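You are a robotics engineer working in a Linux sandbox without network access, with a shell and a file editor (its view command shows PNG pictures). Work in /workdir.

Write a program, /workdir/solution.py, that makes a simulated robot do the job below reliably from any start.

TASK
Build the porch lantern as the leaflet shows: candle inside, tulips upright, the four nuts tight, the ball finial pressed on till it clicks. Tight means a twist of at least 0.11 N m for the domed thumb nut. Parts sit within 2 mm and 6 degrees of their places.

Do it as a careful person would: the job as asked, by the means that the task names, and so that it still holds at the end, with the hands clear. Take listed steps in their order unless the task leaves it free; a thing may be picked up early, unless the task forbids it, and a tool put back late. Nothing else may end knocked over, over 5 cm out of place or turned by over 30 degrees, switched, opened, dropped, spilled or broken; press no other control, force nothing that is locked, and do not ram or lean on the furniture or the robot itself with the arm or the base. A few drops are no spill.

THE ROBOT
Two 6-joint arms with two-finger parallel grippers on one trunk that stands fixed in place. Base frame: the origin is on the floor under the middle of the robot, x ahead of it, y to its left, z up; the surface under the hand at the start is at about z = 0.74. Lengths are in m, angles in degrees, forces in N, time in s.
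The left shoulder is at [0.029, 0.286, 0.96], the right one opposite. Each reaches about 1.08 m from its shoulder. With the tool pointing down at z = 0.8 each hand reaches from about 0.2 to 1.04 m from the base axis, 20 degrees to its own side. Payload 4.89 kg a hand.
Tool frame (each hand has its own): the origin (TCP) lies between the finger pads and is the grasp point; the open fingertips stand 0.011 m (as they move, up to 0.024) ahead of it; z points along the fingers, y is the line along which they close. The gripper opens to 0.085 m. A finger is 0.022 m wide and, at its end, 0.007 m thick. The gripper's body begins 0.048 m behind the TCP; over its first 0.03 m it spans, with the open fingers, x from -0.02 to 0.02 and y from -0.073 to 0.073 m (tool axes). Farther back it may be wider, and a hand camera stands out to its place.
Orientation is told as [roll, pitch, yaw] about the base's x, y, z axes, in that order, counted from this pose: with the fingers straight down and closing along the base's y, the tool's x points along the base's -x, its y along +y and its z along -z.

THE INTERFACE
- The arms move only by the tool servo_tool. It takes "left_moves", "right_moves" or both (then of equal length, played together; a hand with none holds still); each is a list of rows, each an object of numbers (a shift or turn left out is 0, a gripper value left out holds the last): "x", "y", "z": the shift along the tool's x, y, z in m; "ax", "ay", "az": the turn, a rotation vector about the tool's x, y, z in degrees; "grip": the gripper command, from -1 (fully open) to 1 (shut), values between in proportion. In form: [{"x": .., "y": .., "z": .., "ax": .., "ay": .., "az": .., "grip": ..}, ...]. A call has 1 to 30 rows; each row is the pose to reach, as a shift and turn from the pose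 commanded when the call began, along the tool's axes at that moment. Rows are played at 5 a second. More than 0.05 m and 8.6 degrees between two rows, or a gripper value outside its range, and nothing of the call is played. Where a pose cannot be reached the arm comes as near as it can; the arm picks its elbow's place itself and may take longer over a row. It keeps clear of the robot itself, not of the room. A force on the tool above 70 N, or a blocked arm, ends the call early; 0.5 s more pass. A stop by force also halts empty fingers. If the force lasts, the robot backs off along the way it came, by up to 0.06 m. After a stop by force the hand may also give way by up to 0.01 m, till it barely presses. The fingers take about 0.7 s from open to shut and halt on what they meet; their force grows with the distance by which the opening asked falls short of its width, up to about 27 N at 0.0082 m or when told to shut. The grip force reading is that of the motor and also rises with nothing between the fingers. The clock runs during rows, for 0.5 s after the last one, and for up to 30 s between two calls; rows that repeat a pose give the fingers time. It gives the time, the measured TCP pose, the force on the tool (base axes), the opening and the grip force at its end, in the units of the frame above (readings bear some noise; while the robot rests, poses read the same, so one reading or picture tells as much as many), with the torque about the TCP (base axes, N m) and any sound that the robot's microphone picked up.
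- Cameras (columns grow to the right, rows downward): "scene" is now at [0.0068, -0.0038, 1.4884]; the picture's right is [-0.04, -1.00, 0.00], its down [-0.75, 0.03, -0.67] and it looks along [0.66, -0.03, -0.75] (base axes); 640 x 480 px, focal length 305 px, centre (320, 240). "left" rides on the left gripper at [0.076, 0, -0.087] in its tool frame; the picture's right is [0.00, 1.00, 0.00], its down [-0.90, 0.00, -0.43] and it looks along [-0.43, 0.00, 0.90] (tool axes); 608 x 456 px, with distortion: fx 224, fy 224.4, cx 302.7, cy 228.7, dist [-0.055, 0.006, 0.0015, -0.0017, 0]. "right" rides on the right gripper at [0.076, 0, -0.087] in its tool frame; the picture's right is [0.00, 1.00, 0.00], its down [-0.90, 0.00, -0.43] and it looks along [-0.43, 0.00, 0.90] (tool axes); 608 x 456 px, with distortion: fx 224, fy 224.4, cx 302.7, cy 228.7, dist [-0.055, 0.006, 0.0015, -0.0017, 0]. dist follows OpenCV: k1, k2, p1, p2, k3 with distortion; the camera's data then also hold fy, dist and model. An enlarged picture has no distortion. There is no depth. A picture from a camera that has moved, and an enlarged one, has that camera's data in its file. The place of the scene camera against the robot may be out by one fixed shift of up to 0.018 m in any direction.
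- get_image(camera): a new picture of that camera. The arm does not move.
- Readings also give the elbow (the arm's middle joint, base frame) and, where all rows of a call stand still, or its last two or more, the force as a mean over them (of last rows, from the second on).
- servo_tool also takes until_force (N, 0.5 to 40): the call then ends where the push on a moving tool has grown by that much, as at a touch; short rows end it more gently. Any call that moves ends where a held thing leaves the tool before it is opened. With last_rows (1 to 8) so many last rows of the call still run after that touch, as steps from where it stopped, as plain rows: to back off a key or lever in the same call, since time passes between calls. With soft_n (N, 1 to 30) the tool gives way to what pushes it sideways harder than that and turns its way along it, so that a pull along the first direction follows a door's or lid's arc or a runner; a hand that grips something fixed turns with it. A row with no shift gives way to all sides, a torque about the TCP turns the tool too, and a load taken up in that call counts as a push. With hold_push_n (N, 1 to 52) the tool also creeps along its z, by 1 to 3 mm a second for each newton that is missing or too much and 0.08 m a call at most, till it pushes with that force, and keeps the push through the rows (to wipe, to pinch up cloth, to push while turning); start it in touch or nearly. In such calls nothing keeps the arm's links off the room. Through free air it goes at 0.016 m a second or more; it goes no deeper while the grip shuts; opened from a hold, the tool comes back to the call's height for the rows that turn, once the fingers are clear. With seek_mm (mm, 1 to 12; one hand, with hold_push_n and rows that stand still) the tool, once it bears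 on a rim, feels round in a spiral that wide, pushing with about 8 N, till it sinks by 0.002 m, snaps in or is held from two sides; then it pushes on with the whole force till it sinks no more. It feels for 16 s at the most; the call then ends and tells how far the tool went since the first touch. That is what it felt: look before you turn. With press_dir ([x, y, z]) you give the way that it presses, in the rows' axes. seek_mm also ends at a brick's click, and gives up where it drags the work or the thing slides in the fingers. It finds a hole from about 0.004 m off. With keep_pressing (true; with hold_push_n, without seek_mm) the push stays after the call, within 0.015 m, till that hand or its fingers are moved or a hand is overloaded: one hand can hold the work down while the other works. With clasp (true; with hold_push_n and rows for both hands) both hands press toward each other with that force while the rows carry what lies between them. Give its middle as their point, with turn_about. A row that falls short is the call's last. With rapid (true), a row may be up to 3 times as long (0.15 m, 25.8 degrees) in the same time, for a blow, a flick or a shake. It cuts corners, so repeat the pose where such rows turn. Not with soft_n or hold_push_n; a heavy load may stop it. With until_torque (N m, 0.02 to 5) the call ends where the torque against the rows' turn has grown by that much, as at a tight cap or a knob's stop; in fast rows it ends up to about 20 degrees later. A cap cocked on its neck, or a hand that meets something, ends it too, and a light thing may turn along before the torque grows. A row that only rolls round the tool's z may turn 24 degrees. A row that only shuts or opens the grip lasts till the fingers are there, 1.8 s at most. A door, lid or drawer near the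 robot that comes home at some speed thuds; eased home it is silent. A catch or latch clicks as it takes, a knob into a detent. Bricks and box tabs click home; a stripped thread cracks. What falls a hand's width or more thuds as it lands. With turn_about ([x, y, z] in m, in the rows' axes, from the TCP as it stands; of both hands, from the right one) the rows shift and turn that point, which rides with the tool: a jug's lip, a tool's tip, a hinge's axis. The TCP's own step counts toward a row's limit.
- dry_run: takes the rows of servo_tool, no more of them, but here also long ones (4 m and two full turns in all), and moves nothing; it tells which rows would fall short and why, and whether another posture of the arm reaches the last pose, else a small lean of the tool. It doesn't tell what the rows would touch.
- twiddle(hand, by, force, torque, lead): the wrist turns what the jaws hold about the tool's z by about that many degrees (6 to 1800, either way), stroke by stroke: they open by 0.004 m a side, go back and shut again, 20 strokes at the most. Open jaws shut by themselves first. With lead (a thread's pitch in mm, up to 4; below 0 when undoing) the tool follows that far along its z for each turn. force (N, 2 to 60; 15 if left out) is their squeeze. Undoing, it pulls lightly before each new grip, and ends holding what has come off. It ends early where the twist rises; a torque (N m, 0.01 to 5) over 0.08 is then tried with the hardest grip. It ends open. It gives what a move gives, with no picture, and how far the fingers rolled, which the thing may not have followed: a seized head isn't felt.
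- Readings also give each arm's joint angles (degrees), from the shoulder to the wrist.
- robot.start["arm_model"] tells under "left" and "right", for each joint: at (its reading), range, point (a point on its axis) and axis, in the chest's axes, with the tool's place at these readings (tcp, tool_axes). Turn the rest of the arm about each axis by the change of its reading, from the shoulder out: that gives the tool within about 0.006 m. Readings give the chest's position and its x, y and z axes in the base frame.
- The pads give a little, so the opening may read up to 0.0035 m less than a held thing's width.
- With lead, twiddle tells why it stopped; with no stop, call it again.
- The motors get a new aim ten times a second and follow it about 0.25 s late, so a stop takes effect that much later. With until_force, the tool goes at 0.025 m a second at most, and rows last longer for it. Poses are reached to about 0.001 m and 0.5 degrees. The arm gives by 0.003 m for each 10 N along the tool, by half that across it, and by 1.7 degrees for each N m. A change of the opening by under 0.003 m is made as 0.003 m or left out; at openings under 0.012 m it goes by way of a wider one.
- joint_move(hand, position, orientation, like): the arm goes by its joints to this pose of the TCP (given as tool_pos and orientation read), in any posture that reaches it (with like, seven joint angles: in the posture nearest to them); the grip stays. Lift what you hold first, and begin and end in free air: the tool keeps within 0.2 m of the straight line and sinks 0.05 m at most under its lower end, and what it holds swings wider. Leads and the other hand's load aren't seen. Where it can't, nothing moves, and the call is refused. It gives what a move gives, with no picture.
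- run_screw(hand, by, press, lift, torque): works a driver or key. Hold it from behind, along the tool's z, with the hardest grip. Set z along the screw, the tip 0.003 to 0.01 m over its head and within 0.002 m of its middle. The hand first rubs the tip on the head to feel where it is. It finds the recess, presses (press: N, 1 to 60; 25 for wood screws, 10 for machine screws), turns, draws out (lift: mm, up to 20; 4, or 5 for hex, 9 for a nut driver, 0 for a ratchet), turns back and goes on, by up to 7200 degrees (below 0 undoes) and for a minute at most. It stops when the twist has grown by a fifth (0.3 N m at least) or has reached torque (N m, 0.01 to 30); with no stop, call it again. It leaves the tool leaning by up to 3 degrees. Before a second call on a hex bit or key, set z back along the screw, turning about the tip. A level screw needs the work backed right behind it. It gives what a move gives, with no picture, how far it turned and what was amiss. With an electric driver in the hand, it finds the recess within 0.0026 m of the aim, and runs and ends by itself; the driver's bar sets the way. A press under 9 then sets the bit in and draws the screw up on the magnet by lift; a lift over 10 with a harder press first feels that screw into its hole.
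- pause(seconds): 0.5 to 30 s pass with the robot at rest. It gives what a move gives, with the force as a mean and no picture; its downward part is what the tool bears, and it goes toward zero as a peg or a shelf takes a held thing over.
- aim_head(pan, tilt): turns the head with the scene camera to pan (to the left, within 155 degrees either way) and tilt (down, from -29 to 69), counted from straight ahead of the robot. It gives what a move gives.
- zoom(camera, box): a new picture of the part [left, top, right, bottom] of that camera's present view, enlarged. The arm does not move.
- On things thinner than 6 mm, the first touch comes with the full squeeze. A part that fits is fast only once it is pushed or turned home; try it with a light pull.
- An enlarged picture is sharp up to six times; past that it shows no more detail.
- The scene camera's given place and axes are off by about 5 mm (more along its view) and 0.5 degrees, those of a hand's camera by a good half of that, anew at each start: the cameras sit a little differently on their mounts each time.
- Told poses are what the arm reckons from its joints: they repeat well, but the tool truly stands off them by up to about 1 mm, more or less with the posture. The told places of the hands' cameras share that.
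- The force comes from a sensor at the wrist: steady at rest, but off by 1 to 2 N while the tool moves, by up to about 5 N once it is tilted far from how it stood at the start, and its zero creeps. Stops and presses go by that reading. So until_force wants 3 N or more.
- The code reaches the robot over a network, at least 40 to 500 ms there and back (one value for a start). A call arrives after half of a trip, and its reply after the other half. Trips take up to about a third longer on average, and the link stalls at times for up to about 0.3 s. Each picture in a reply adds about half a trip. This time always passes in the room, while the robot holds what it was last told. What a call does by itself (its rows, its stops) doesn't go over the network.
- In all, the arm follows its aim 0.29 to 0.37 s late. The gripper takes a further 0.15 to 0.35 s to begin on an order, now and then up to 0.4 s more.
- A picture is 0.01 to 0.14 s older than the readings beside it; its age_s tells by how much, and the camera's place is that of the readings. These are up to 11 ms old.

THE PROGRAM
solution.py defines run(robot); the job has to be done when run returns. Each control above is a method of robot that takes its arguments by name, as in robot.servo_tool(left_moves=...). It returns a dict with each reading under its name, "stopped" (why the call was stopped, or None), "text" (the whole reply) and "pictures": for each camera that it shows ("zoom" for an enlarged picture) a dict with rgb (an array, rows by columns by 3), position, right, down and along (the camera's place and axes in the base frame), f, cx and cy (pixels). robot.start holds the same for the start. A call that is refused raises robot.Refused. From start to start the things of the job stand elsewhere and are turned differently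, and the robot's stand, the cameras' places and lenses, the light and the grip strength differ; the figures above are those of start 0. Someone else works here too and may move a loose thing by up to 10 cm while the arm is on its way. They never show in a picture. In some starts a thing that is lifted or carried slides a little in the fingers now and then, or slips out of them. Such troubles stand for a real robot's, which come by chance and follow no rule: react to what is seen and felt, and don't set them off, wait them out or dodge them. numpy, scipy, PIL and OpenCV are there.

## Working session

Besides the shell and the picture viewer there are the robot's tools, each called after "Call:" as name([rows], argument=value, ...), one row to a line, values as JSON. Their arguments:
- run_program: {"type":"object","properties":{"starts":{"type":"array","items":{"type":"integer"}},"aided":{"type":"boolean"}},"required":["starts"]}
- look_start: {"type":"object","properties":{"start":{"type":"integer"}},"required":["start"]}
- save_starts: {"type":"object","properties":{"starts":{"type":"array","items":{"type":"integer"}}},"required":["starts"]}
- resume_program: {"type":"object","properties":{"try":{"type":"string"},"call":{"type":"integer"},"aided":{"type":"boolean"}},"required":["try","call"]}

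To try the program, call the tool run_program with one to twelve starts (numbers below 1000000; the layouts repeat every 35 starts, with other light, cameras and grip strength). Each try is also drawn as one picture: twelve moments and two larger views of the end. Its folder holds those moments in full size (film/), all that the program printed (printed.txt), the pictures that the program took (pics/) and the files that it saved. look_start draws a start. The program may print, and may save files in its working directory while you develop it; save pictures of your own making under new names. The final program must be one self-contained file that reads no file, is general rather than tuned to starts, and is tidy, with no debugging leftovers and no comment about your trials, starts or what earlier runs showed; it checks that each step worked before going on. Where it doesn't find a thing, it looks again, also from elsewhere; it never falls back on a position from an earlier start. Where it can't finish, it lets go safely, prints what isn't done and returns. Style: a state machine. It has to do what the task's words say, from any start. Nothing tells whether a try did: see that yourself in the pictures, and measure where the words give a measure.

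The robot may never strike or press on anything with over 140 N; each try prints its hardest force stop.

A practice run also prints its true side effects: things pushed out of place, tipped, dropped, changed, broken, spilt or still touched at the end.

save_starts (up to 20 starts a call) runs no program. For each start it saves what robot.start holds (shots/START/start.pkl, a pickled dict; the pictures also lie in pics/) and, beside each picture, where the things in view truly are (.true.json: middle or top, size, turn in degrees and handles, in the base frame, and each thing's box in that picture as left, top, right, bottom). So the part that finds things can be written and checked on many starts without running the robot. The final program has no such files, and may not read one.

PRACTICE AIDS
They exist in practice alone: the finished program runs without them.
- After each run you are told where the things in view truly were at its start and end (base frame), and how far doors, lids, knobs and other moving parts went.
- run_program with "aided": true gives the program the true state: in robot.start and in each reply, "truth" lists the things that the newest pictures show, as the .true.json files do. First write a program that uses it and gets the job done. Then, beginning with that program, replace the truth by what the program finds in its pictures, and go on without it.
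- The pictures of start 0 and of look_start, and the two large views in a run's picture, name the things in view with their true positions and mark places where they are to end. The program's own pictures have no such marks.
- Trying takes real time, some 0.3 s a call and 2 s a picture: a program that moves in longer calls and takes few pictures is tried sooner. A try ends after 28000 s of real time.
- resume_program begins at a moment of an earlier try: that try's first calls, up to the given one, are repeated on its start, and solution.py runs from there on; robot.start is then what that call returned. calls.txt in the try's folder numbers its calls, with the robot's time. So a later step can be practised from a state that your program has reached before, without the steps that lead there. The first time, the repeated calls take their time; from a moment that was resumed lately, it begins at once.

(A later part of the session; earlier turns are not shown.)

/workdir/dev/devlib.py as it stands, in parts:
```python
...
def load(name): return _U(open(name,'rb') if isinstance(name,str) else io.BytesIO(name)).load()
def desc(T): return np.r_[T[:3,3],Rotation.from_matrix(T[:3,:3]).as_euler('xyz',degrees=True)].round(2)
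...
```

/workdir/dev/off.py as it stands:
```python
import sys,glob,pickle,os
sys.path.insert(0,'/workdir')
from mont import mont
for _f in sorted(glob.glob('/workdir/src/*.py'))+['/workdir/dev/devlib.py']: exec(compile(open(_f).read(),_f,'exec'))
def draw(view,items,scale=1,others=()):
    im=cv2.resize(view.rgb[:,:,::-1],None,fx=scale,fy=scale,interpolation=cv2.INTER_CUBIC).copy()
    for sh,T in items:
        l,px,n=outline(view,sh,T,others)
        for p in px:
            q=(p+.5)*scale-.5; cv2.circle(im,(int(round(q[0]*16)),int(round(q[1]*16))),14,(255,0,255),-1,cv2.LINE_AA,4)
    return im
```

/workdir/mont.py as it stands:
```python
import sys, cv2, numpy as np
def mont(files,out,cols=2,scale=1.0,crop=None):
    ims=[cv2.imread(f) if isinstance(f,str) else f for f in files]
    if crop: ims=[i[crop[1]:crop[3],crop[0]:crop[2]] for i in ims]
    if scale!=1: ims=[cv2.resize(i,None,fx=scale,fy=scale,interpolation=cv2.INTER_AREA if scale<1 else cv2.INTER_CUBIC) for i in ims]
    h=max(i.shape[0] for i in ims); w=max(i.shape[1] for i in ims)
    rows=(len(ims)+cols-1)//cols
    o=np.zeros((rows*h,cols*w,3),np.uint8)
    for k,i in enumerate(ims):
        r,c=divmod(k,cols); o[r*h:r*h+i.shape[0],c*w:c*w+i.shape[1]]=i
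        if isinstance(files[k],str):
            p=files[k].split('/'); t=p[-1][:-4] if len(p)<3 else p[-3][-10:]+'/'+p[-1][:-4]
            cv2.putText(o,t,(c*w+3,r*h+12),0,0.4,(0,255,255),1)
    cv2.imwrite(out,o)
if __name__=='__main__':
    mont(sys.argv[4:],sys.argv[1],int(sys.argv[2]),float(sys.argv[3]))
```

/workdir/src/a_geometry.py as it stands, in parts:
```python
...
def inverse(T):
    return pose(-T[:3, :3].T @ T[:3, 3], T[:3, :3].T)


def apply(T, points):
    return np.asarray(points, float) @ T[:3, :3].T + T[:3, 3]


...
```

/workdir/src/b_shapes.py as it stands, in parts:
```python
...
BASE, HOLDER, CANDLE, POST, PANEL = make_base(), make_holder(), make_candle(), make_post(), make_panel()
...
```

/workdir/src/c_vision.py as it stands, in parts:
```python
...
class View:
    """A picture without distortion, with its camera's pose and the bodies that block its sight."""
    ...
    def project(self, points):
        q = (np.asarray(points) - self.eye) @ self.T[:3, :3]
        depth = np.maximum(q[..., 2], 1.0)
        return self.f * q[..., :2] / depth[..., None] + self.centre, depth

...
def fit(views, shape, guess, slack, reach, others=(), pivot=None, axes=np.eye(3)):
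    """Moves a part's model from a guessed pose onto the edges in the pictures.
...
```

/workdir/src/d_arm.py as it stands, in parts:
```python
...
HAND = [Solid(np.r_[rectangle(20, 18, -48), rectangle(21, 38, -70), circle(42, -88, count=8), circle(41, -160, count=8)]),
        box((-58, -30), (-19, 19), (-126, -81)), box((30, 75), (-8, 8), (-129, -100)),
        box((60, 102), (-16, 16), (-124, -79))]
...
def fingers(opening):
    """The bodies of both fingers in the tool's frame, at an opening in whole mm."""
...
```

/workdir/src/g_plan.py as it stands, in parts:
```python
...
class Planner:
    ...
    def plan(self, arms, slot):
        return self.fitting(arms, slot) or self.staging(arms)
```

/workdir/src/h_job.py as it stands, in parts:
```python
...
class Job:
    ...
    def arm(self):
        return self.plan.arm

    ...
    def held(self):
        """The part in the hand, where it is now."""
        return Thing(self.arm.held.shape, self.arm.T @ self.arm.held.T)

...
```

Call:
run_program(starts=[22,4,13], aided=true)

```text
start 22: the program ran to its end; ended at 477 s after 206 calls; force stops 0; side effects: fl panel0 is still touched; picture: runs/014_start22/film.png
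truly, at the start (base frame, m): lantern base middle [0.554, -0.05, 0.828], turned 180.0 degrees; candle holder middle [0.497, -0.33, 0.758], turned 162.0 degrees; battery candle middle [0.42, 0.026, 0.776], turned 110.0 degrees; grooved corner post middle [0.595, 0.08, 0.809], turned -90.0 degrees; tulip panel middle [0.57, -0.2, 0.807], turned -90.0 degrees; grooved corner post middle [0.675, 0.08, 0.809], turned -90.0 degrees; tulip panel middle [0.615, -0.2, 0.807], turned -90.0 degrees; grooved corner post middle [0.595, 0.14, 0.809], turned 0.0 degrees; tulip panel middle [0.66, -0.2, 0.807], turned -90.0 degrees; grooved corner post middle [0.675, 0.14, 0.809], turned 0.0 degrees; tulip panel middle [0.705, -0.2, 0.807], turned -90.0 degrees; lantern top frame middle [0.67, 0.255, 0.766], turned -90.0 degrees; lantern roof middle [0.758, -0.362, 0.779], turned -41.0 degrees; domed thumb nut middle [0.538, -0.245, 0.756], turned -53.0 degrees; domed thumb nut middle [0.669, 0.018, 0.756], turned 45.0 degrees; domed thumb nut middle [0.548, 0.136, 0.756], turned 80.0 degrees
truly, at the end (base frame, m): lantern base middle [0.552, -0.051, 0.828], turned 179.0 degrees; candle holder middle [0.552, -0.051, 0.776], turned 178.0 degrees; battery candle middle [0.552, -0.051, 0.801], turned 125.0 degrees; grooved corner post middle [0.604, -0.002, 0.827], turned 179.0 degrees; tulip panel middle [0.604, -0.051, 0.944], turned -92.0 degrees; grooved corner post middle [0.504, 0.001, 0.827], turned -92.0 degrees; tulip panel middle [0.615, -0.2, 0.807], turned -90.0 degrees; grooved corner post middle [0.601, -0.102, 0.827], turned 89.0 degrees; tulip panel middle [0.66, -0.2, 0.807], turned -90.0 degrees; grooved corner post middle [0.501, -0.1, 0.827], turned -2.0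 degrees; tulip panel middle [0.705, -0.2, 0.807], turned -90.0 degrees; lantern top frame middle [0.67, 0.255, 0.766], turned -90.0 degrees; lantern roof middle [0.758, -0.362, 0.779], turned -40.0 degrees; domed thumb nut middle [0.538, -0.245, 0.756], turned -53.0 degrees; domed thumb nut middle [0.669, 0.018, 0.756], turned 45.0 degrees; domed thumb nut middle [0.548, 0.136, 0.756], turned 80.0 degrees
t left
[148 t=366 k35] choose post left
[148 t=366 k35] locate post left
  . measure post [ 674.73  138.56  749.76   -0.01   -0.03 -179.93] 0.9 0.96 119
  . measure post [674.77 138.83 750.    -0.04  -0.05 179.92] 0.87 0.96 238
  . locate post [ 674.73  138.56  749.76   -0.01   -0.03 -179.93] [674.77 138.83 750.    -0.04  -0.05 179.92]
[152 t=377 k38] grasp post left
  . grasp 22.1 21.7 [-1.  -0.1 -0.2] [ 0.07 -0.26  0.05  0.04 -0.05 -0.28]
  . held [-1.16 -1.57  1.59 -0.65  0.2   0.36] 0.84 0.97 85
[158 t=390 k39] carry post left
[159 t=394 k39] align post left
  . held [-0.59 -0.04  0.54 -0.07  0.17 -0.13] 0.88 0.94 89
  . lantern [-0.47  0.21 -0.18 -0.    0.02  0.24] 0.79 0.71 929
  . align 1.14 0.34
[163 t=398 k42] insert post left
  . lower True -1.12 [-0.7  0.2 -0.9] [ 0.13 -0.05 -0.02]
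[165 t=407 k42] release post left
[168 t=413 k42] choose post left
[168 t=413 k42] locate panel right
  . measure panel [ 570.04 -201.05  750.18    0.      0.     89.94] 0.96 0.86 98
  . measure panel [ 569.96 -201.06  750.3    -0.02    0.     89.92] 0.94 0.93 163
  . locate panel [ 570.04 -201.05  750.18    0.      0.     89.94] [ 569.96 -201.06  750.3    -0.02    0.     89.92]
[174 t=432 k45] grasp panel right
  . grasp 4.8 5.2 [0.4 0.4 0.5] [-0.26  0.09  0.14 -0.22  0.2   0.02]
  . held [1.79 1.63 0.37 0.01 0.15 0.2 ] 0.9 0.99 40
[180 t=443 k46] carry panel right
[181 t=447 k46] align panel right
  . held [ 0.07  0.09 -0.   -0.08 -0.04 -0.12] 0.84 0.97 40
  . lantern [-0.74 -0.64 -0.25 -0.03  0.01 -0.88] 0.7 0.71 1016
  . align 1.35 1.14
[184 t=449 k49] insert panel right
  . lower True 116.43 [0.5 0.1 1.2] [ 0.    0.04 -0.02]
[186 t=453 k49] align panel right
  . held [-0.03 -0.01 -0.11 -0.05 -0.11  0.02] 0.84 0.99 36
  . lantern [-0.12 -0.25 -0.33 -0.03  0.02  0.02] 0.68 0.69 1009
  . align 0.89 0.3
[192 t=459 k52] insert panel right
  . lower True 116.43 [0.6 0.3 1.3] [ 0.    0.08 -0.02]
[194 t=463 k52] align panel right
  . held [ 0.02 -0.   -0.03 -0.05  0.04 -0.01] 0.85 0.99 35
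  . lantern [ 0.15  0.13 -0.26 -0.02  0.02 -0.03] 0.69 0.7 1008
  . align 0.36 0.37
[197 t=465 k55] insert panel right
  . lower True 115.69 [0.1 0.1 0.9] [-0.02  0.03  0.  ]
[199 t=468 k55] align panel right
  . held [-0.07  0.02 -0.02 -0.04 -0.27 -0.05] 0.82 0.97 41
  . lantern [-0.25 -0.02 -0.26 -0.03  0.02  0.08] 0.69 0.7 1011
  . align 1.29 0.51
[205 t=475 k58] insert panel right
  . lower True 115.49 [ 0.1 -0.2  1.1] [0.05 0.08 0.  ]
TROUBLE the panel stuck 115.5 mm over its seat

start 4: the program ran to its end; ended at 494 s after 226 calls; force stops 0; side effects: fl panel0 is still touched; picture: runs/014_start4/film.png
truly, at the start (base frame, m): lantern base middle [0.552, -0.043, 0.828], turned 80.0 degrees; candle holder middle [0.658, -0.382, 0.755], turned 162.0 degrees; battery candle middle [0.382, -0.283, 0.78], turned -175.0 degrees; grooved corner post middle [0.488, 0.095, 0.809], turned -90.0 degrees; tulip panel middle [0.464, -0.185, 0.807], turned -90.0 degrees; grooved corner post middle [0.568, 0.096, 0.809], turned -90.0 degrees; tulip panel middle [0.509, -0.185, 0.807], turned -90.0 degrees; grooved corner post middle [0.488, 0.155, 0.809], turned 0.0 degrees; tulip panel middle [0.554, -0.184, 0.807], turned -90.0 degrees; grooved corner post middle [0.568, 0.156, 0.809], turned 0.0 degrees; tulip panel middle [0.599, -0.184, 0.807], turned -90.0 degrees; lantern top frame middle [0.563, 0.271, 0.766], turned -90.0 degrees; lantern roof middle [0.566, -0.347, 0.78], turned 19.0 degrees; domed thumb nut middle [0.388, 0.288, 0.756], turned -82.0 degrees; domed thumb nut middle [0.383, 0.047, 0.756], turned -127.0 degrees; domed thumb nut middle [0.614, 0.062, 0.756], turned 90.0 degrees
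truly, at the end (base frame, m): lantern base middle [0.552, -0.046, 0.828], turned 83.0 degrees; candle holder middle [0.552, -0.046, 0.776], turned 172.0 degrees; battery candle middle [0.552, -0.045, 0.801], turned -167.0 degrees; grooved corner post middle [0.608, -0.003, 0.827], turned 173.0 degrees; tulip panel middle [0.601, -0.051, 0.946], turned -97.0 degrees; grooved corner post middle [0.509, 0.01, 0.827], turned -99.0 degrees; tulip panel middle [0.509, -0.184, 0.807], turned -90.0 degrees; grooved corner post middle [0.596, -0.102, 0.827], turned 83.0 degrees; tulip panel middle [0.554, -0.184, 0.807], turned -90.0 degrees; grooved corner post middle [0.496, -0.089, 0.827], turned -6.0 degrees; tulip panel middle [0.599, -0.184, 0.807], turned -90.0 degrees; lantern top frame middle [0.563, 0.271, 0.766], turned -90.0 degrees; lantern roof middle [0.566, -0.347, 0.78], turned 19.0 degrees; domed thumb nut middle [0.388, 0.288, 0.756], turned -82.0 degrees; domed thumb nut middle [0.383, 0.047, 0.756], turned -127.0 degrees; domed thumb nut middle [0.613, 0.062, 0.756], turned 90.0 degrees
-0.4  -0.65  0.17  0.1  -0.04 -0.06]
  . held [-1.42 -1.35  1.16 -0.63  0.22  0.34] 0.83 0.99 84
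[167 t=398 k45] carry post left
[168 t=403 k45] align post left
  . held [-0.52 -0.24  0.27 -0.17  0.18  0.  ] 0.86 0.9 86
  . lantern [-0.98  1.09 -0.29  0.04  0.02  1.41] 0.7 0.73 944
  . align 1.26 1.54
  . held [-0.19 -0.05  0.24 -0.01  0.07 -0.07] 0.88 0.9 86
  . lantern [-0.04  0.19 -0.28  0.04  0.02  0.  ] 0.7 0.75 918
  . align 0.33 0.36
[179 t=414 k51] insert post left
  . lower True 136.43 [0.5 0.6 0.3] [-0.09 -0.14  0.  ]
[181 t=417 k51] align post left
  . held [-0.04  0.02  0.06  0.08 -0.02 -0.12] 0.88 0.9 85
  . lantern [-0.1   0.02 -0.31  0.04  0.01  0.02] 0.7 0.75 919
  . align 1.19 0.43
[185 t=421 k54] insert post left
  . lower True -2.13 [0.4 0.4 1.8] [-0.12 -0.15 -0.01]
[187 t=431 k54] release post left
[190 t=436 k54] choose post left
[190 t=436 k54] locate panel right
  . measure panel [ 464.92 -184.82  750.76    0.02   -0.02   90.27] 0.97 0.89 98
  . measure panel [ 464.82 -184.83  750.89    0.     -0.03   90.28] 0.95 0.92 163
  . locate panel [ 464.92 -184.82  750.76    0.02   -0.02   90.27] [ 464.82 -184.83  750.89    0.     -0.03   90.28]
[197 t=455 k57] grasp panel right
  . grasp 4.8 5.2 [2.5 1.2 0.2] [ 0.11 -0.33 -0.05  0.1  -0.37  0.08]
  . held [ 2.49  0.25  0.45  0.31  0.03 -0.08] 0.91 0.89 40
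[203 t=466 k58] carry panel right
[204 t=470 k58] align panel right
  . held [-0.04  0.02  0.08  0.16  0.05 -0.03] 0.81 0.92 53
  . lantern [-0.71 -1.34 -0.04  0.01  0.   -1.18] 0.72 0.67 1015
  . align 2.22 1.41
[207 t=472 k61] insert panel right
  . lower True 116.28 [0.7 0.8 1.6] [-0.1   0.09  0.01]
[209 t=476 k61] align panel right
  . held [-0.17 -0.64 -0.69 -0.15 -0.9   0.87] 0.73 0.86 48
  . lantern [-0.21  0.33  0.04  0.01  0.01  0.05] 0.72 0.66 1009
  . align 2.29 1.49
[213 t=479 k64] insert panel right
  . lower True 117.57 [ 0.8 -0.1  1.7] [0.03 0.12 0.02]
[215 t=482 k64] align panel right
  . held [ 0.5  -0.16 -0.43 -0.1   0.72  0.2 ] 0.7 0.88 50
  . lantern [ 0.09 -0.17  0.    0.01  0.   -0.  ] 0.73 0.67 998
  . align 1.51 0.65
[218 t=484 k67] insert panel right
  . lower True 117.7 [0.6 0.6 0.7] [-0.1   0.09  0.02]
[220 t=487 k67] align panel right
  . held [-0.26  0.39 -0.09  0.16 -0.76 -0.56] 0.78 0.87 50
  . lantern [-0.06  0.11  0.08  0.01  0.    0.01] 0.72 0.67 1018
  . align 1.85 1.19
[225 t=492 k70] insert panel right
  . lower True 118.09 [0.7 0.2 1.1] [-0.01  0.11  0.01]
TROUBLE the panel stuck 118.1 mm over its seat

start 13: the program ran to its end; ended at 134 s after 46 calls; force stops 0; side effects: none; picture: runs/014_start13/film.png
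truly, at the start (base frame, m): lantern base middle [0.421, -0.051, 0.828], turned -114.0 degrees; candle holder middle [0.402, -0.434, 0.757], turned 3.0 degrees; battery candle middle [0.278, -0.267, 0.78], turned -5.0 degrees; grooved corner post middle [0.396, 0.07, 0.809], turned -91.0 degrees; tulip panel middle [0.367, -0.209, 0.807], turned -91.0 degrees; grooved corner post middle [0.476, 0.069, 0.809], turned -91.0 degrees; tulip panel middle [0.412, -0.21, 0.807], turned -91.0 degrees; grooved corner post middle [0.396, 0.13, 0.809], turned -1.0 degrees; tulip panel middle [0.457, -0.211, 0.807], turned -91.0 degrees; grooved corner post middle [0.476, 0.129, 0.809], turned -1.0 degrees; tulip panel middle [0.502, -0.211, 0.807], turned -91.0 degrees; lantern top frame middle [0.473, 0.244, 0.766], turned -91.0 degrees; lantern roof middle [0.533, -0.423, 0.78], turned 33.0 degrees; domed thumb nut middle [0.282, 0.038, 0.756], turned 73.0 degrees; domed thumb nut middle [0.246, 0.203, 0.756], turned 24.0 degrees; domed thumb nut middle [0.344, 0.185, 0.756], turned 60.0 degrees
truly, at the end (base frame, m): lantern base middle [0.421, -0.051, 0.828], turned -114.0 degrees; candle holder middle [0.402, -0.434, 0.757], turned 3.0 degrees; battery candle middle [0.278, -0.267, 0.78], turned -5.0 degrees; grooved corner post middle [0.396, 0.07, 0.809], turned -91.0 degrees; tulip panel middle [0.367, -0.209, 0.807], turned -91.0 degrees; grooved corner post middle [0.476, 0.069, 0.809], turned -91.0 degrees; tulip panel middle [0.412, -0.21, 0.807], turned -91.0 degrees; grooved corner post middle [0.396, 0.13, 0.809], turned -1.0 degrees; tulip panel middle [0.457, -0.211, 0.807], turned -91.0 degrees; grooved corner post middle [0.476, 0.129, 0.809],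 turned -1.0 degrees; tulip panel middle [0.502, -0.211, 0.807], turned -91.0 degrees; lantern top frame middle [0.473, 0.244, 0.766], turned -91.0 degrees; lantern roof middle [0.533, -0.423, 0.78], turned 33.0 degrees; domed thumb nut middle [0.282, 0.038, 0.756], turned 73.0 degrees; domed thumb nut middle [0.246, 0.203, 0.756], turned 24.0 degrees; domed thumb nut middle [0.344, 0.185, 0.756], turned 60.0 degrees
[0 t=0 k0] survey  
found a frame at [472.7 244.5 767.1], tilt 0, merit 0.75
found a panel at [ 456.9 -209.7  808.1], tilt 0, merit 0.79
found a panel at [ 411.8 -209.3  808.2], tilt 0, merit 0.78
found a panel at [ 366.8 -208.8  808.2], tilt 0, merit 0.69
found a panel at [ 501.4 -210.5  808.2], tilt 0, merit 0.69
found a post at [475.4  69.7 809.8], tilt 0, merit 0.78
found a post at [396.6 130.8 809.9], tilt 0, merit 0.76
found a post at [395.6  71.  809.8], tilt 0, merit 0.75
found a post at [476.3 129.7 809.9], tilt 0, merit 0.71
found a roof at [ 533.  -423.1  780.4], tilt 0, merit 0.80
found a candle at [ 278.  -266.8  781.3], tilt 0, merit 0.71
found a holder at [ 401.8 -432.8  755.5], tilt 18, merit 0.66
found a finial at [ 273.4 -132.2  759.8], tilt 83, merit 0.72
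found a nut at [246.8 203.1 758.3], tilt 90, merit 0.83
found a nut at [224.7 -14.5 750.3], tilt 90, merit 0.80
found a nut at [343.2 186.6 758.3], tilt 90, merit 0.76
found a nut at [281.   39.  758.1], tilt 90, merit 0.71
[44 t=99 k0] choose  
[44 t=99 k0] locate holder right
  . measure holder [ 407.02 -428.41  731.95    0.     15.16 -138.83] 0.73 1.0 89
TROUBLE no way to take the holder
```

```bash
cd /workdir && python3 mont.py tmp/m.png 2 1 runs/014_start22/k04[5678]* runs/014_start4/k06[45]*; grep -v "^found" runs/014_start4/printed.txt | grep -E "lower|align|lantern" | cut -c1-110 | head -60
```

```text
[56 t=160 k4] align holder right
  . lantern [ 0.33  0.03 -0.05 -0.    0.01 -0.07] 0.85 0.93 187
  . align 1.13 0.58
  . lower True -0.19 [0.5 0.8 1.2] [-0.08  0.05  0.02]
[79 t=206 k11] align candle right
  . lantern [-0.01 -0.02 -0.03 -0.    0.01 -0.07] 0.81 0.81 290
  . align 0.74 0.29
  . lower True 0.86 [0.4 1.4 0.3] [-0.17  0.04  0.01]
[101 t=255 k18] align post left
  . lantern [-0.13  0.12 -0.09  0.01  0.01  0.3 ] 0.77 0.82 603
  . align 1.5 0.47
  . lower True -0.82 [-1.5 -1.4 -0.6] [-0.03 -0.07  0.02]
[120 t=299 k25] align post left
  . lantern [ 3.81 -2.46 -0.16  0.01  0.02  3.28] 0.76 0.83 565
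  . align 6.73 3.59
  . lantern [ 0.1   0.04 -0.16  0.01  0.02  0.  ] 0.76 0.82 542
  . align 0.65 0.47
  . lower True 5.28 [ 1.4 -1.8 -0.2] [-0.09  0.   -0.01]
[129 t=316 k31] align post left
  . lantern [-1.15 -0.57 -0.19  0.01  0.02 -0.73] 0.75 0.83 555
  . align 2.24 1.09
  . lower True -2.03 [ 0.7 -0.5  0.9] [-0.04 -0.02  0.  ]
[148 t=358 k38] align post left
  . lantern [-0.21  0.52 -0.13  0.01 -0.   -0.33] 0.76 0.74 783
  . align 1.2 0.66
  . lower True -2.19 [1.7 0.2 1.1] [-0.14 -0.08  0.05]
[168 t=403 k45] align post left
  . lantern [-0.98  1.09 -0.29  0.04  0.02  1.41] 0.7 0.73 944
  . align 1.26 1.54
  . lantern [-0.04  0.19 -0.28  0.04  0.02  0.  ] 0.7 0.75 918
  . align 0.33 0.36
  . lower True 136.43 [0.5 0.6 0.3] [-0.09 -0.14  0.  ]
[181 t=417 k51] align post left
  . lantern [-0.1   0.02 -0.31  0.04  0.01  0.02] 0.7 0.75 919
  . align 1.19 0.43
  . lower True -2.13 [0.4 0.4 1.8] [-0.12 -0.15 -0.01]
[204 t=470 k58] align panel right
  . lantern [-0.71 -1.34 -0.04  0.01  0.   -1.18] 0.72 0.67 1015
  . align 2.22 1.41
  . lower True 116.28 [0.7 0.8 1.6] [-0.1   0.09  0.01]
[209 t=476 k61] align panel right
  . lantern [-0.21  0.33  0.04  0.01  0.01  0.05] 0.72 0.66 1009
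  . align 2.29 1.49
  . lower True 117.57 [ 0.8 -0.1  1.7] [0.03 0.12 0.02]
[215 t=482 k64] align panel right
  . lantern [ 0.09 -0.17  0.    0.01  0.   -0.  ] 0.73 0.67 998
  . align 1.51 0.65
  . lower True 117.7 [0.6 0.6 0.7] [-0.1   0.09  0.02]
[220 t=487 k67] align panel right
  . lantern [-0.06  0.11  0.08  0.01  0.    0.01] 0.72 0.67 1018
  . align 1.85 1.19
  . lower True 118.09 [0.7 0.2 1.1] [-0.01  0.11  0.01]
```

View /workdir/tmp/m.png

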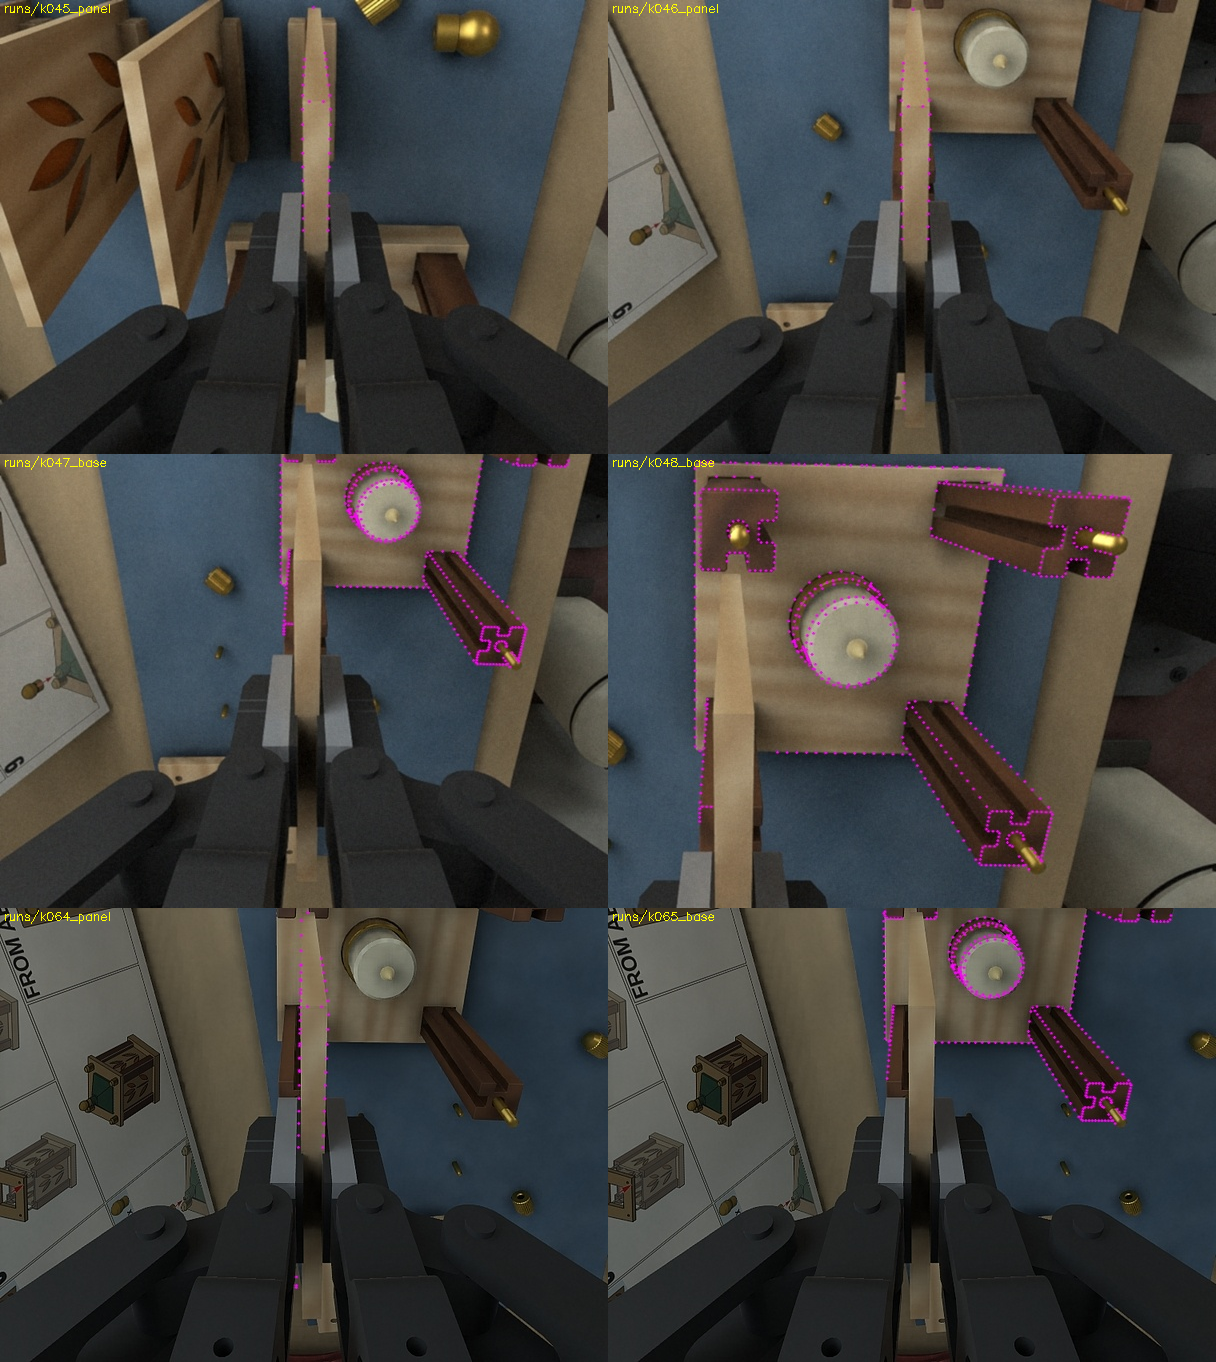

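```bash
cd /workdir && ls runs/014_start22/pics | tail -32 | tr '\n' ' '; ls runs/014_start22/*.pkl | tail -12 | tr '\n' ' '; tail -38 runs/014_start22/calls.txt | tr '\n' ';'; f=$(ls runs/014_start22/pics/*.json | tail -1); cat $f | tr -d ' \n' | cut -c1-600; cat dev/fx.py | head -12
```

```text
180_zoom.json 180_zoom.png 183_zoom.json 183_zoom.png 189_zoom.json 189_zoom.png 191_zoom.json 191_zoom.png 192_zoom.json 192_zoom.png 204_zoom.json 204_zoom.png 207_zoom.json 207_zoom.png 214_zoom.json 214_zoom.png 216_zoom.json 216_zoom.png 217_zoom.json 217_zoom.png 221_zoom.json 221_zoom.png 222_zoom.json 222_zoom.png 229_zoom.json 229_zoom.png 230_zoom.json 230_zoom.png 235_zoom.json 235_zoom.png 236_zoom.json 236_zoom.png runs/014_start22/ck0148_choose.pkl runs/014_start22/ck0159_align.pkl runs/014_start22/ck0163_insert.pkl runs/014_start22/ck0168_choose.pkl runs/014_start22/ck0181_align.pkl runs/014_start22/ck0184_insert.pkl runs/014_start22/ck0186_align.pkl runs/014_start22/ck0192_insert.pkl runs/014_start22/ck0194_align.pkl runs/014_start22/ck0197_insert.pkl runs/014_start22/ck0199_align.pkl runs/014_start22/ck0205_insert.pkl 169 419.2 s servo_tool;170 424.6 s servo_tool;171 424.6 s zoom;172 426.8 s servo_tool;173 431.5 s servo_tool;174 431.6 s zoom;175 433.6 s servo_tool;176 437.5 s servo_tool;177 439.3 s servo_tool;178 441.2 s servo_tool;179 442.8 s servo_tool;180 442.9 s zoom;181 447.0 s servo_tool;182 447.1 s zoom;183 447.3 s zoom;184 449.4 s servo_tool;185 451.5 s servo_tool;186 452.9 s servo_tool;187 453.0 s zoom;188 453.2 s zoom;189 455.0 s servo_tool;190 456.4 s servo_tool;191 457.8 s servo_tool;192 459.1 s servo_tool;193 461.2 s servo_tool;194 462.6 s servo_tool;195 462.8 s zoom;196 462.9 s zoom;197 465.0 s servo_tool;198 467.1 s servo_tool;199 468.4 s servo_tool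;200 468.6 s zoom;201 468.7 s zoom;202 470.8 s servo_tool;203 472.2 s servo_tool;204 473.6 s servo_tool;205 475.0 s servo_tool;206 477.0 s servo_tool;{"position":[0.6013,-0.1232,1.0949],"right":[-0.9995,0.0294,0.0073],"down":[0.0297,0.9049,0.4246],"along":[0.0059,0.4246,-0.9053],"f":676.3,"cx":124.2,"cy":323.5,"age_s":0.045}
from off import *
import json
S=pickle.load(open('/workdir/runs/006_start0/shots.pkl','rb')); C={h:pickle.load(open(f'/workdir/tmp/C0{h}.pkl','rb')) for h in('left','right')}
V=[View(s['pic'],C['left']) for s in S if s['tag']=='leaflet']
def tri(*vp):
    A=np.zeros((3,3));b=np.zeros(3)
    for v,p in vp:
        d=v.rays(p); M=np.eye(3)-np.outer(d,d); A+=M;b+=M@v.eye
    return np.linalg.solve(A,b)
print('foot left',tri((V[0],(408,173)),(V[1],(987-608,112))), V[0].on_plane((408,173),742), 'foot right',V[1].on_plane((777-608,265),742),'back',V[1].on_plane((1061-608,207),742))
print('top right',tri((V[0],(36,386)),(V[1],(817-608,452))))
a=V[0].on_plane((408,173),742); b=V[1].on_plane((777-608,265),742); c=tri((V[0],(36,386)),(V[1],(817-608,452)))
```

```bash
cd /workdir && df -h . | tail -1; du -sh runs; cat >> dev/off.py <<'P'
import json
def picture(run,call):
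    d=f'/workdir/runs/{run}'
    calls=[int(l.split()[0]) for l in open(d+'/calls.txt') if 'zoom' in l]
    fs=sorted(glob.glob(d+'/pics/*_zoom.json'),key=lambda f:int(os.path.basename(f).split('_')[0])); f=fs[calls.index(call)-len(calls)]
    p=json.load(open(f)); p['rgb']=cv2.imread(f[:-4]+'png')[:,:,::-1]; return p
def ck(run,n): return load(glob.glob(f'/workdir/runs/{run}/ck{n:04d}_*')[0])[0]
def shot(run,call,arm,opening=None):
    v=View(picture(run,call),arm.correction,arm.offset); v.tool=v.told@inverse(arm.mount)
    v.blockers=[(fingers(round(arm.opening if opening is None else opening))+HAND[:1],v.tool,1.5)]; return v
def crop(view,items,point,half=40,scale=4,others=()):
    im=draw(view,items,scale,others); p=((view.project(point)[0]+.5)*scale).astype(int); h=half*scale
    return np.pad(im,((h,h),(h,h),(0,0)))[max(p[1],0):max(p[1],0)+2*h,max(p[0],0):max(p[0],0)+2*h]
P
cat > dev/t6.py <<'P'
from off import *
run='014_start22'; job=ck(run,181); arm=job.arm
print('corr',desc(arm.correction),'held',desc(arm.held.T))
th=job.plan.thing; print('rest',desc(th.T))
v0=shot(run,171,arm,85); v1=shot(run,174,arm,20); v2=shot(run,180,arm)
ims=[]
for v,T in((v1,th.T),(v2,v2.tool@arm.held.T)):
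    v.blockers=[]
    for p in((43.5,0,116),(-43.5,0,116),(43.5,0,0),(-43.5,0,0)):
        ims.append(crop(v,[(PANEL,T)],apply(T,p),35,4))
ims=[i for i in ims]
mont([i if i.size else np.zeros((10,10,3),np.uint8) for i in ims],'/workdir/tmp/m.png',4)
P
cd dev && python3 t6.py
```

```text
/dev/vda        252G  2.0G   80G   3% /
505M	runs
corr [-0.43  1.07  4.35 -0.02 -0.08  0.03] held [   1.96    1.1   112.66  179.77    0.05 -179.82]
rest [ 569.96 -201.06  750.3    -0.02    0.     89.92]
```

View /workdir/tmp/m.png

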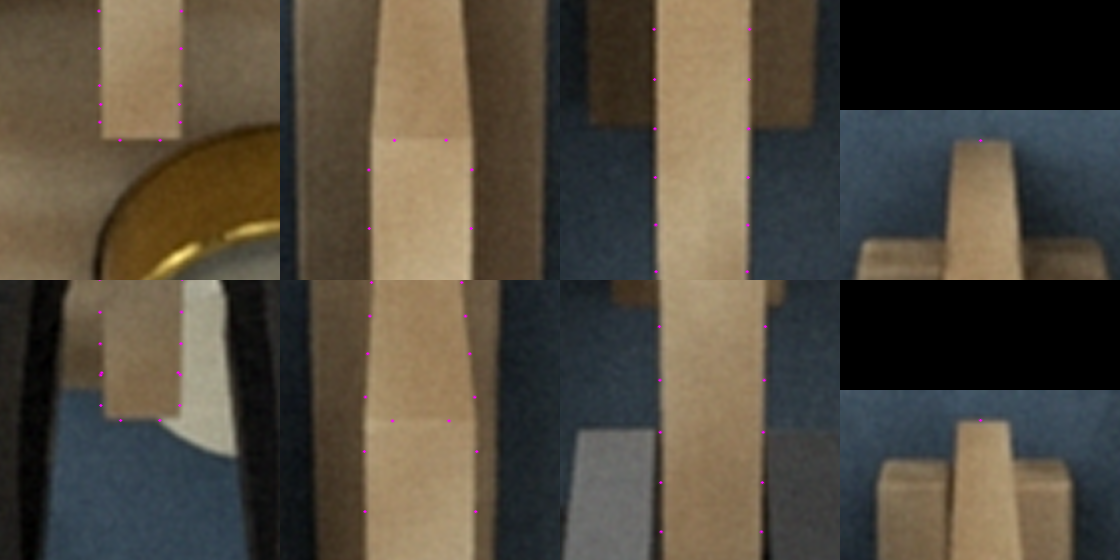

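```bash
cd /workdir && cat >> dev/t6.py <<'P'
np.set_printoptions(precision=2,suppress=True)
for name,v,T in(('high',v0,th.T),('pre',v1,th.T),('held',v2,v2.tool@arm.held.T)):
    for sl in((5,5,5,3,3,3),(5,5,5,.05,.05,3)):
        f=fit([v],PANEL,T,sl,2.0); print(name,desc(f.T),'tool',desc(v.tool),'in tool',desc(inverse(v.tool)@f.T),round(f.score,2))
P
cd dev && python3 t6.py; grep -n "grasp\|held" ../runs/014_start22/printed.txt | cut -c1-100 | head -50
```

```text
corr [-0.43  1.07  4.35 -0.02 -0.08  0.03] held [   1.96    1.1   112.66  179.77    0.05 -179.82]
rest [ 569.96 -201.06  750.3    -0.02    0.     89.92]
high [ 572.36 -201.02  752.37   -1.63   -0.02   89.95] tool [ 565.42 -201.4   953.59 -179.76   -0.08 -179.95] in tool [ -7.23   1.23 201.2  178.29   0.26  90.09] 0.77
high [ 570.   -201.05  750.38   -0.02    0.     89.93] tool [ 565.42 -201.4   953.59 -179.76   -0.08 -179.95] in tool [ -4.86   1.21 203.2  179.9    0.24  90.11] 0.88
pre [ 569.84 -201.2   750.43    0.01    0.02   89.92] tool [ 571.57 -199.6   913.05 -179.8     0.19  -90.1 ] in tool [   2.14    2.29  162.6  -179.79   -0.21  179.98] 0.93
pre [ 569.89 -201.16  750.42   -0.02    0.     89.92] tool [ 571.57 -199.6   913.05 -179.8     0.19  -90.1 ] in tool [   2.1     2.24  162.62 -179.82   -0.19  179.98] 0.93
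held [ 569.21 -200.99  779.89    0.18   -0.01   89.82] tool [ 571.15 -198.98  892.62  179.73   -0.12  -90.09] in tool [   1.77    1.41  112.74  179.91    0.13 -179.91] 0.75
held [ 569.48 -201.18  779.95    0.04    0.07   89.81] tool [ 571.15 -198.98  892.62  179.73   -0.12  -90.09] in tool [   1.97    1.14  112.68  179.77    0.05 -179.9 ] 0.75
24:[49 t=146 k3] grasp holder right
25:  . grasp 42.8 43.8 [0.4 0.  0.6] [ 0.26 -0.51 -0.62  0.5  -0.3  -0.18]
26:  . held [-0.42  0.92  0.38 -0.11  0.7  -0.01] 0.85 0.98 81
29:  . held [ 0.14 -0.12  0.36 -0.03 -0.63  0.  ] 0.73 0.98 81
40:[73 t=200 k10] grasp candle left
41:  . grasp 37.5 38 [-0.1 -0.7  0.7] [-0.15  0.1  -0.09 -0.45  0.08  0.1 ]
42:  . held [ 0.7  -0.87 -0.02 -0.34  0.21  0.  ] 0.76 0.92 76
45:  . held [-0.03 -0.03 -0.05 -0.08 -0.12  0.  ] 0.83 0.92 76
56:[93 t=242 k17] grasp post left
57:  . grasp 22.1 21.7 [-0.3 -0.2  0.2] [ 0.23 -0.22  0.3  -0.08  0.06  0.39]
58:  . held [-0.88 -1.29  1.   -0.49  0.08  0.72] 0.86 0.93 83
61:  . held [-0.8   0.01  0.97  0.07  0.22 -0.22] 0.9 0.96 82
72:[112 t=287 k24] grasp post left
73:  . grasp 22.1 21.7 [-0.5  0.   1.1] [ 0.3  -0.37 -0.07  0.06  0.46  0.07]
74:  . held [-0.27 -1.56  1.33 -0.24  0.32  0.01] 0.87 0.96 80
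77:  . held [-0.25 -0.11  1.79  0.08  0.18  0.  ] 0.88 0.88 84
88:[131 t=331 k31] grasp post left
89:  . grasp 22.1 21.7 [-0.5 -0.7  0.5] [ 0.28 -0.28 -0.03 -0.09  0.05 -0.37]
90:  . held [-1.22 -1.27  1.22 -0.48  0.27  0.09] 0.89 0.93 80
93:  . held [-0.58 -0.11  0.54 -0.1   0.19 -0.41] 0.87 0.93 84
104:[152 t=377 k38] grasp post left
105:  . grasp 22.1 21.7 [-1.  -0.1 -0.2] [ 0.07 -0.26  0.05  0.04 -0.05 -0.28]
106:  . held [-1.16 -1.57  1.59 -0.65  0.2   0.36] 0.84 0.97 85
109:  . held [-0.59 -0.04  0.54 -0.07  0.17 -0.13] 0.88 0.94 89
120:[174 t=432 k45] grasp panel right
121:  . grasp 4.8 5.2 [0.4 0.4 0.5] [-0.26  0.09  0.14 -0.22  0.2   0.02]
122:  . held [1.79 1.63 0.37 0.01 0.15 0.2 ] 0.9 0.99 40
125:  . held [ 0.07  0.09 -0.   -0.08 -0.04 -0.12] 0.84 0.97 40
131:  . held [-0.03 -0.01 -0.11 -0.05 -0.11  0.02] 0.84 0.99 36
137:  . held [ 0.02 -0.   -0.03 -0.05  0.04 -0.01] 0.85 0.99 35
143:  . held [-0.07  0.02 -0.02 -0.04 -0.27 -0.05] 0.82 0.97 41
```

```bash
cd /workdir && cat > dev/t7.py <<'P'
from off import *
for run in('014_start22','014_start4'):
  for f in sorted(glob.glob(f'/workdir/runs/{run}/ck*align*')):
    n=int(os.path.basename(f)[2:6]); job=ck(run,n); arm=job.arm; v=shot(run,n+1,arm)
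    print(n,arm.side,desc(arm.T)[[0,1,2,5]],'d base',(v.tool-arm.T)[:3,3],'d tool',desc(inverse(arm.T)@v.tool),'off',arm.offset)
  for a in job.station.arms: print(desc(a.mount))
P
cd dev && python3 t7.py
```

```text
56 right [ 554.74  -53.09  815.19 -165.1 ] d base [ 0.6  -0.07  0.59] d tool [-0.57 -0.22 -0.58 -0.03  0.05  0.01] off [ 0.24 -2.29  1.19]
81 left [555.5 -50.5 846.3 164.7] d base [0.19 0.17 0.03] d tool [-0.14  0.21 -0.02 -0.03  0.01 -0.07] off [0. 0. 0.]
100 left [ 604.8    0.6 1039.1   90.3] d base [ 0.89 -1.    0.29] d tool [-1.01  0.88 -0.29  0.04 -0.07 -0.01] off [0. 0. 0.]
119 left [ 603.4  -99.2 1040.7  179.7] d base [ 0.05 -0.11  0.06] d tool [-0.05 -0.11 -0.06 -0.07 -0.   -0.08] off [0. 0. 0.]
138 left [ 502.2    0.7 1039.7  179.9] d base [0.12 0.23 0.04] d tool [-0.12  0.23 -0.04 -0.02 -0.01  0.03] off [0. 0. 0.]
159 left [ 500.9  -98.6 1040.2  179.8] d base [0.17 0.08 0.06] d tool [-0.17  0.08 -0.06 -0.03  0.05  0.01] off [0. 0. 0.]
181 right [ 604.64  -49.89 1014.99  -90.3 ] d base [1.09 1.75 0.64] d tool [-1.76 -1.08 -0.65 -0.02 -0.04 -0.02] off [ 0.24 -2.29  1.19]
186 right [ 604.34  -50.89 1008.59  -91.6 ] d base [1.37 1.53 0.3 ] d tool [-1.57 -1.32 -0.3  -0.07 -0.    0.03] off [ 0.24 -2.29  1.19]
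194 right [ 604.34  -51.09 1008.49  -91.1 ] d base [1.32 1.76 0.4 ] d tool [-1.79 -1.29 -0.4  -0.06 -0.    0.04] off [ 0.24 -2.29  1.19]
199 right [ 603.64  -50.99 1008.69  -91.7 ] d base [0.97 1.67 0.18] d tool [-1.7  -0.92 -0.19 -0.02  0.01 -0.04] off [ 0.24 -2.29  1.19]
[ 76.3   -0.9  -88.1  -25.46  -0.04  90.04]
[ 76.7    1.6  -86.9  -25.44  -0.    90.02]
56 right [ 551.56  -43.69  814.87 -174.7 ] d base [0.01 0.35 0.05] d tool [-0.04  0.35 -0.05 -0.03  0.04  0.04] off [ 1.76 -1.29  1.47]
79 right [ 553.06  -43.79  844.97 -174.7 ] d base [0.14 0.1  0.07] d tool [-0.14  0.08 -0.07 -0.07 -0.    0.01] off [ 1.76 -1.29  1.47]
101 left [ 611.3   -1.7 1041.1   80.5] d base [ 0.88  0.13 -0.04] d tool [ 0.27  0.84  0.05  0.15 -0.04 -0.04] off [0. 0. 0.]
120 left [ 592.  -100.2 1040.5  169.9] d base [-0.14 -0.1  -0.16] d tool [ 0.13 -0.13  0.16 -0.01  0.03 -0.01] off [0. 0. 0.]
129 left [ 597.6 -101.1 1036.1  173.6] d base [-0.1  -0.27 -0.48] d tool [ 0.07 -0.28  0.48 -0.    0.06 -0.01] off [0. 0. 0.]
148 left [ 510.4    9.1 1040.4  173.3] d base [-0.01 -0.2  -0.11] d tool [-0.01 -0.2   0.11 -0.04  0.06 -0.02] off [0. 0. 0.]
168 left [ 496.9  -88.9 1039.8  172.9] d base [-0.15  0.1  -0.23] d tool [ 0.16  0.09  0.23  0.01 -0.   -0.04] off [0. 0. 0.]
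181 left [ 496.8  -89.4 1034.9  174.5] d base [ 0.05 -0.1  -0.5 ] d tool [-0.06 -0.09  0.5   0.    0.06 -0.03] off [0. 0. 0.]
204 right [ 604.76  -48.69 1015.27  -96.  ] d base [-0.98  1.92  0.12] d tool [-1.81  1.18 -0.11 -0.09 -0.13  0.06] off [ 1.76 -1.29  1.47]
209 right [ 603.56  -50.69 1009.57  -97.5 ] d base [-1.14  2.26  0.21] d tool [-2.09  1.43 -0.18 -0.1  -0.14  0.04] off [ 1.76 -1.29  1.47]
215 right [ 602.46  -50.69 1009.07  -96.5 ] d base [-1.08  2.12  0.24] d tool [-1.98  1.31 -0.24 -0.08 -0.1   0.02] off [ 1.76 -1.29  1.47]
220 right [ 602.46  -50.49 1008.77  -96.  ] d base [-1.03  2.    0.34] d tool [-1.88  1.24 -0.32 -0.04 -0.07 -0.02] off [ 1.76 -1.29  1.47]
[ 75.6   -0.27 -88.4  -25.42   0.02  90.06]
[ 77.7    0.42 -87.1  -25.42   0.01  90.01]
```

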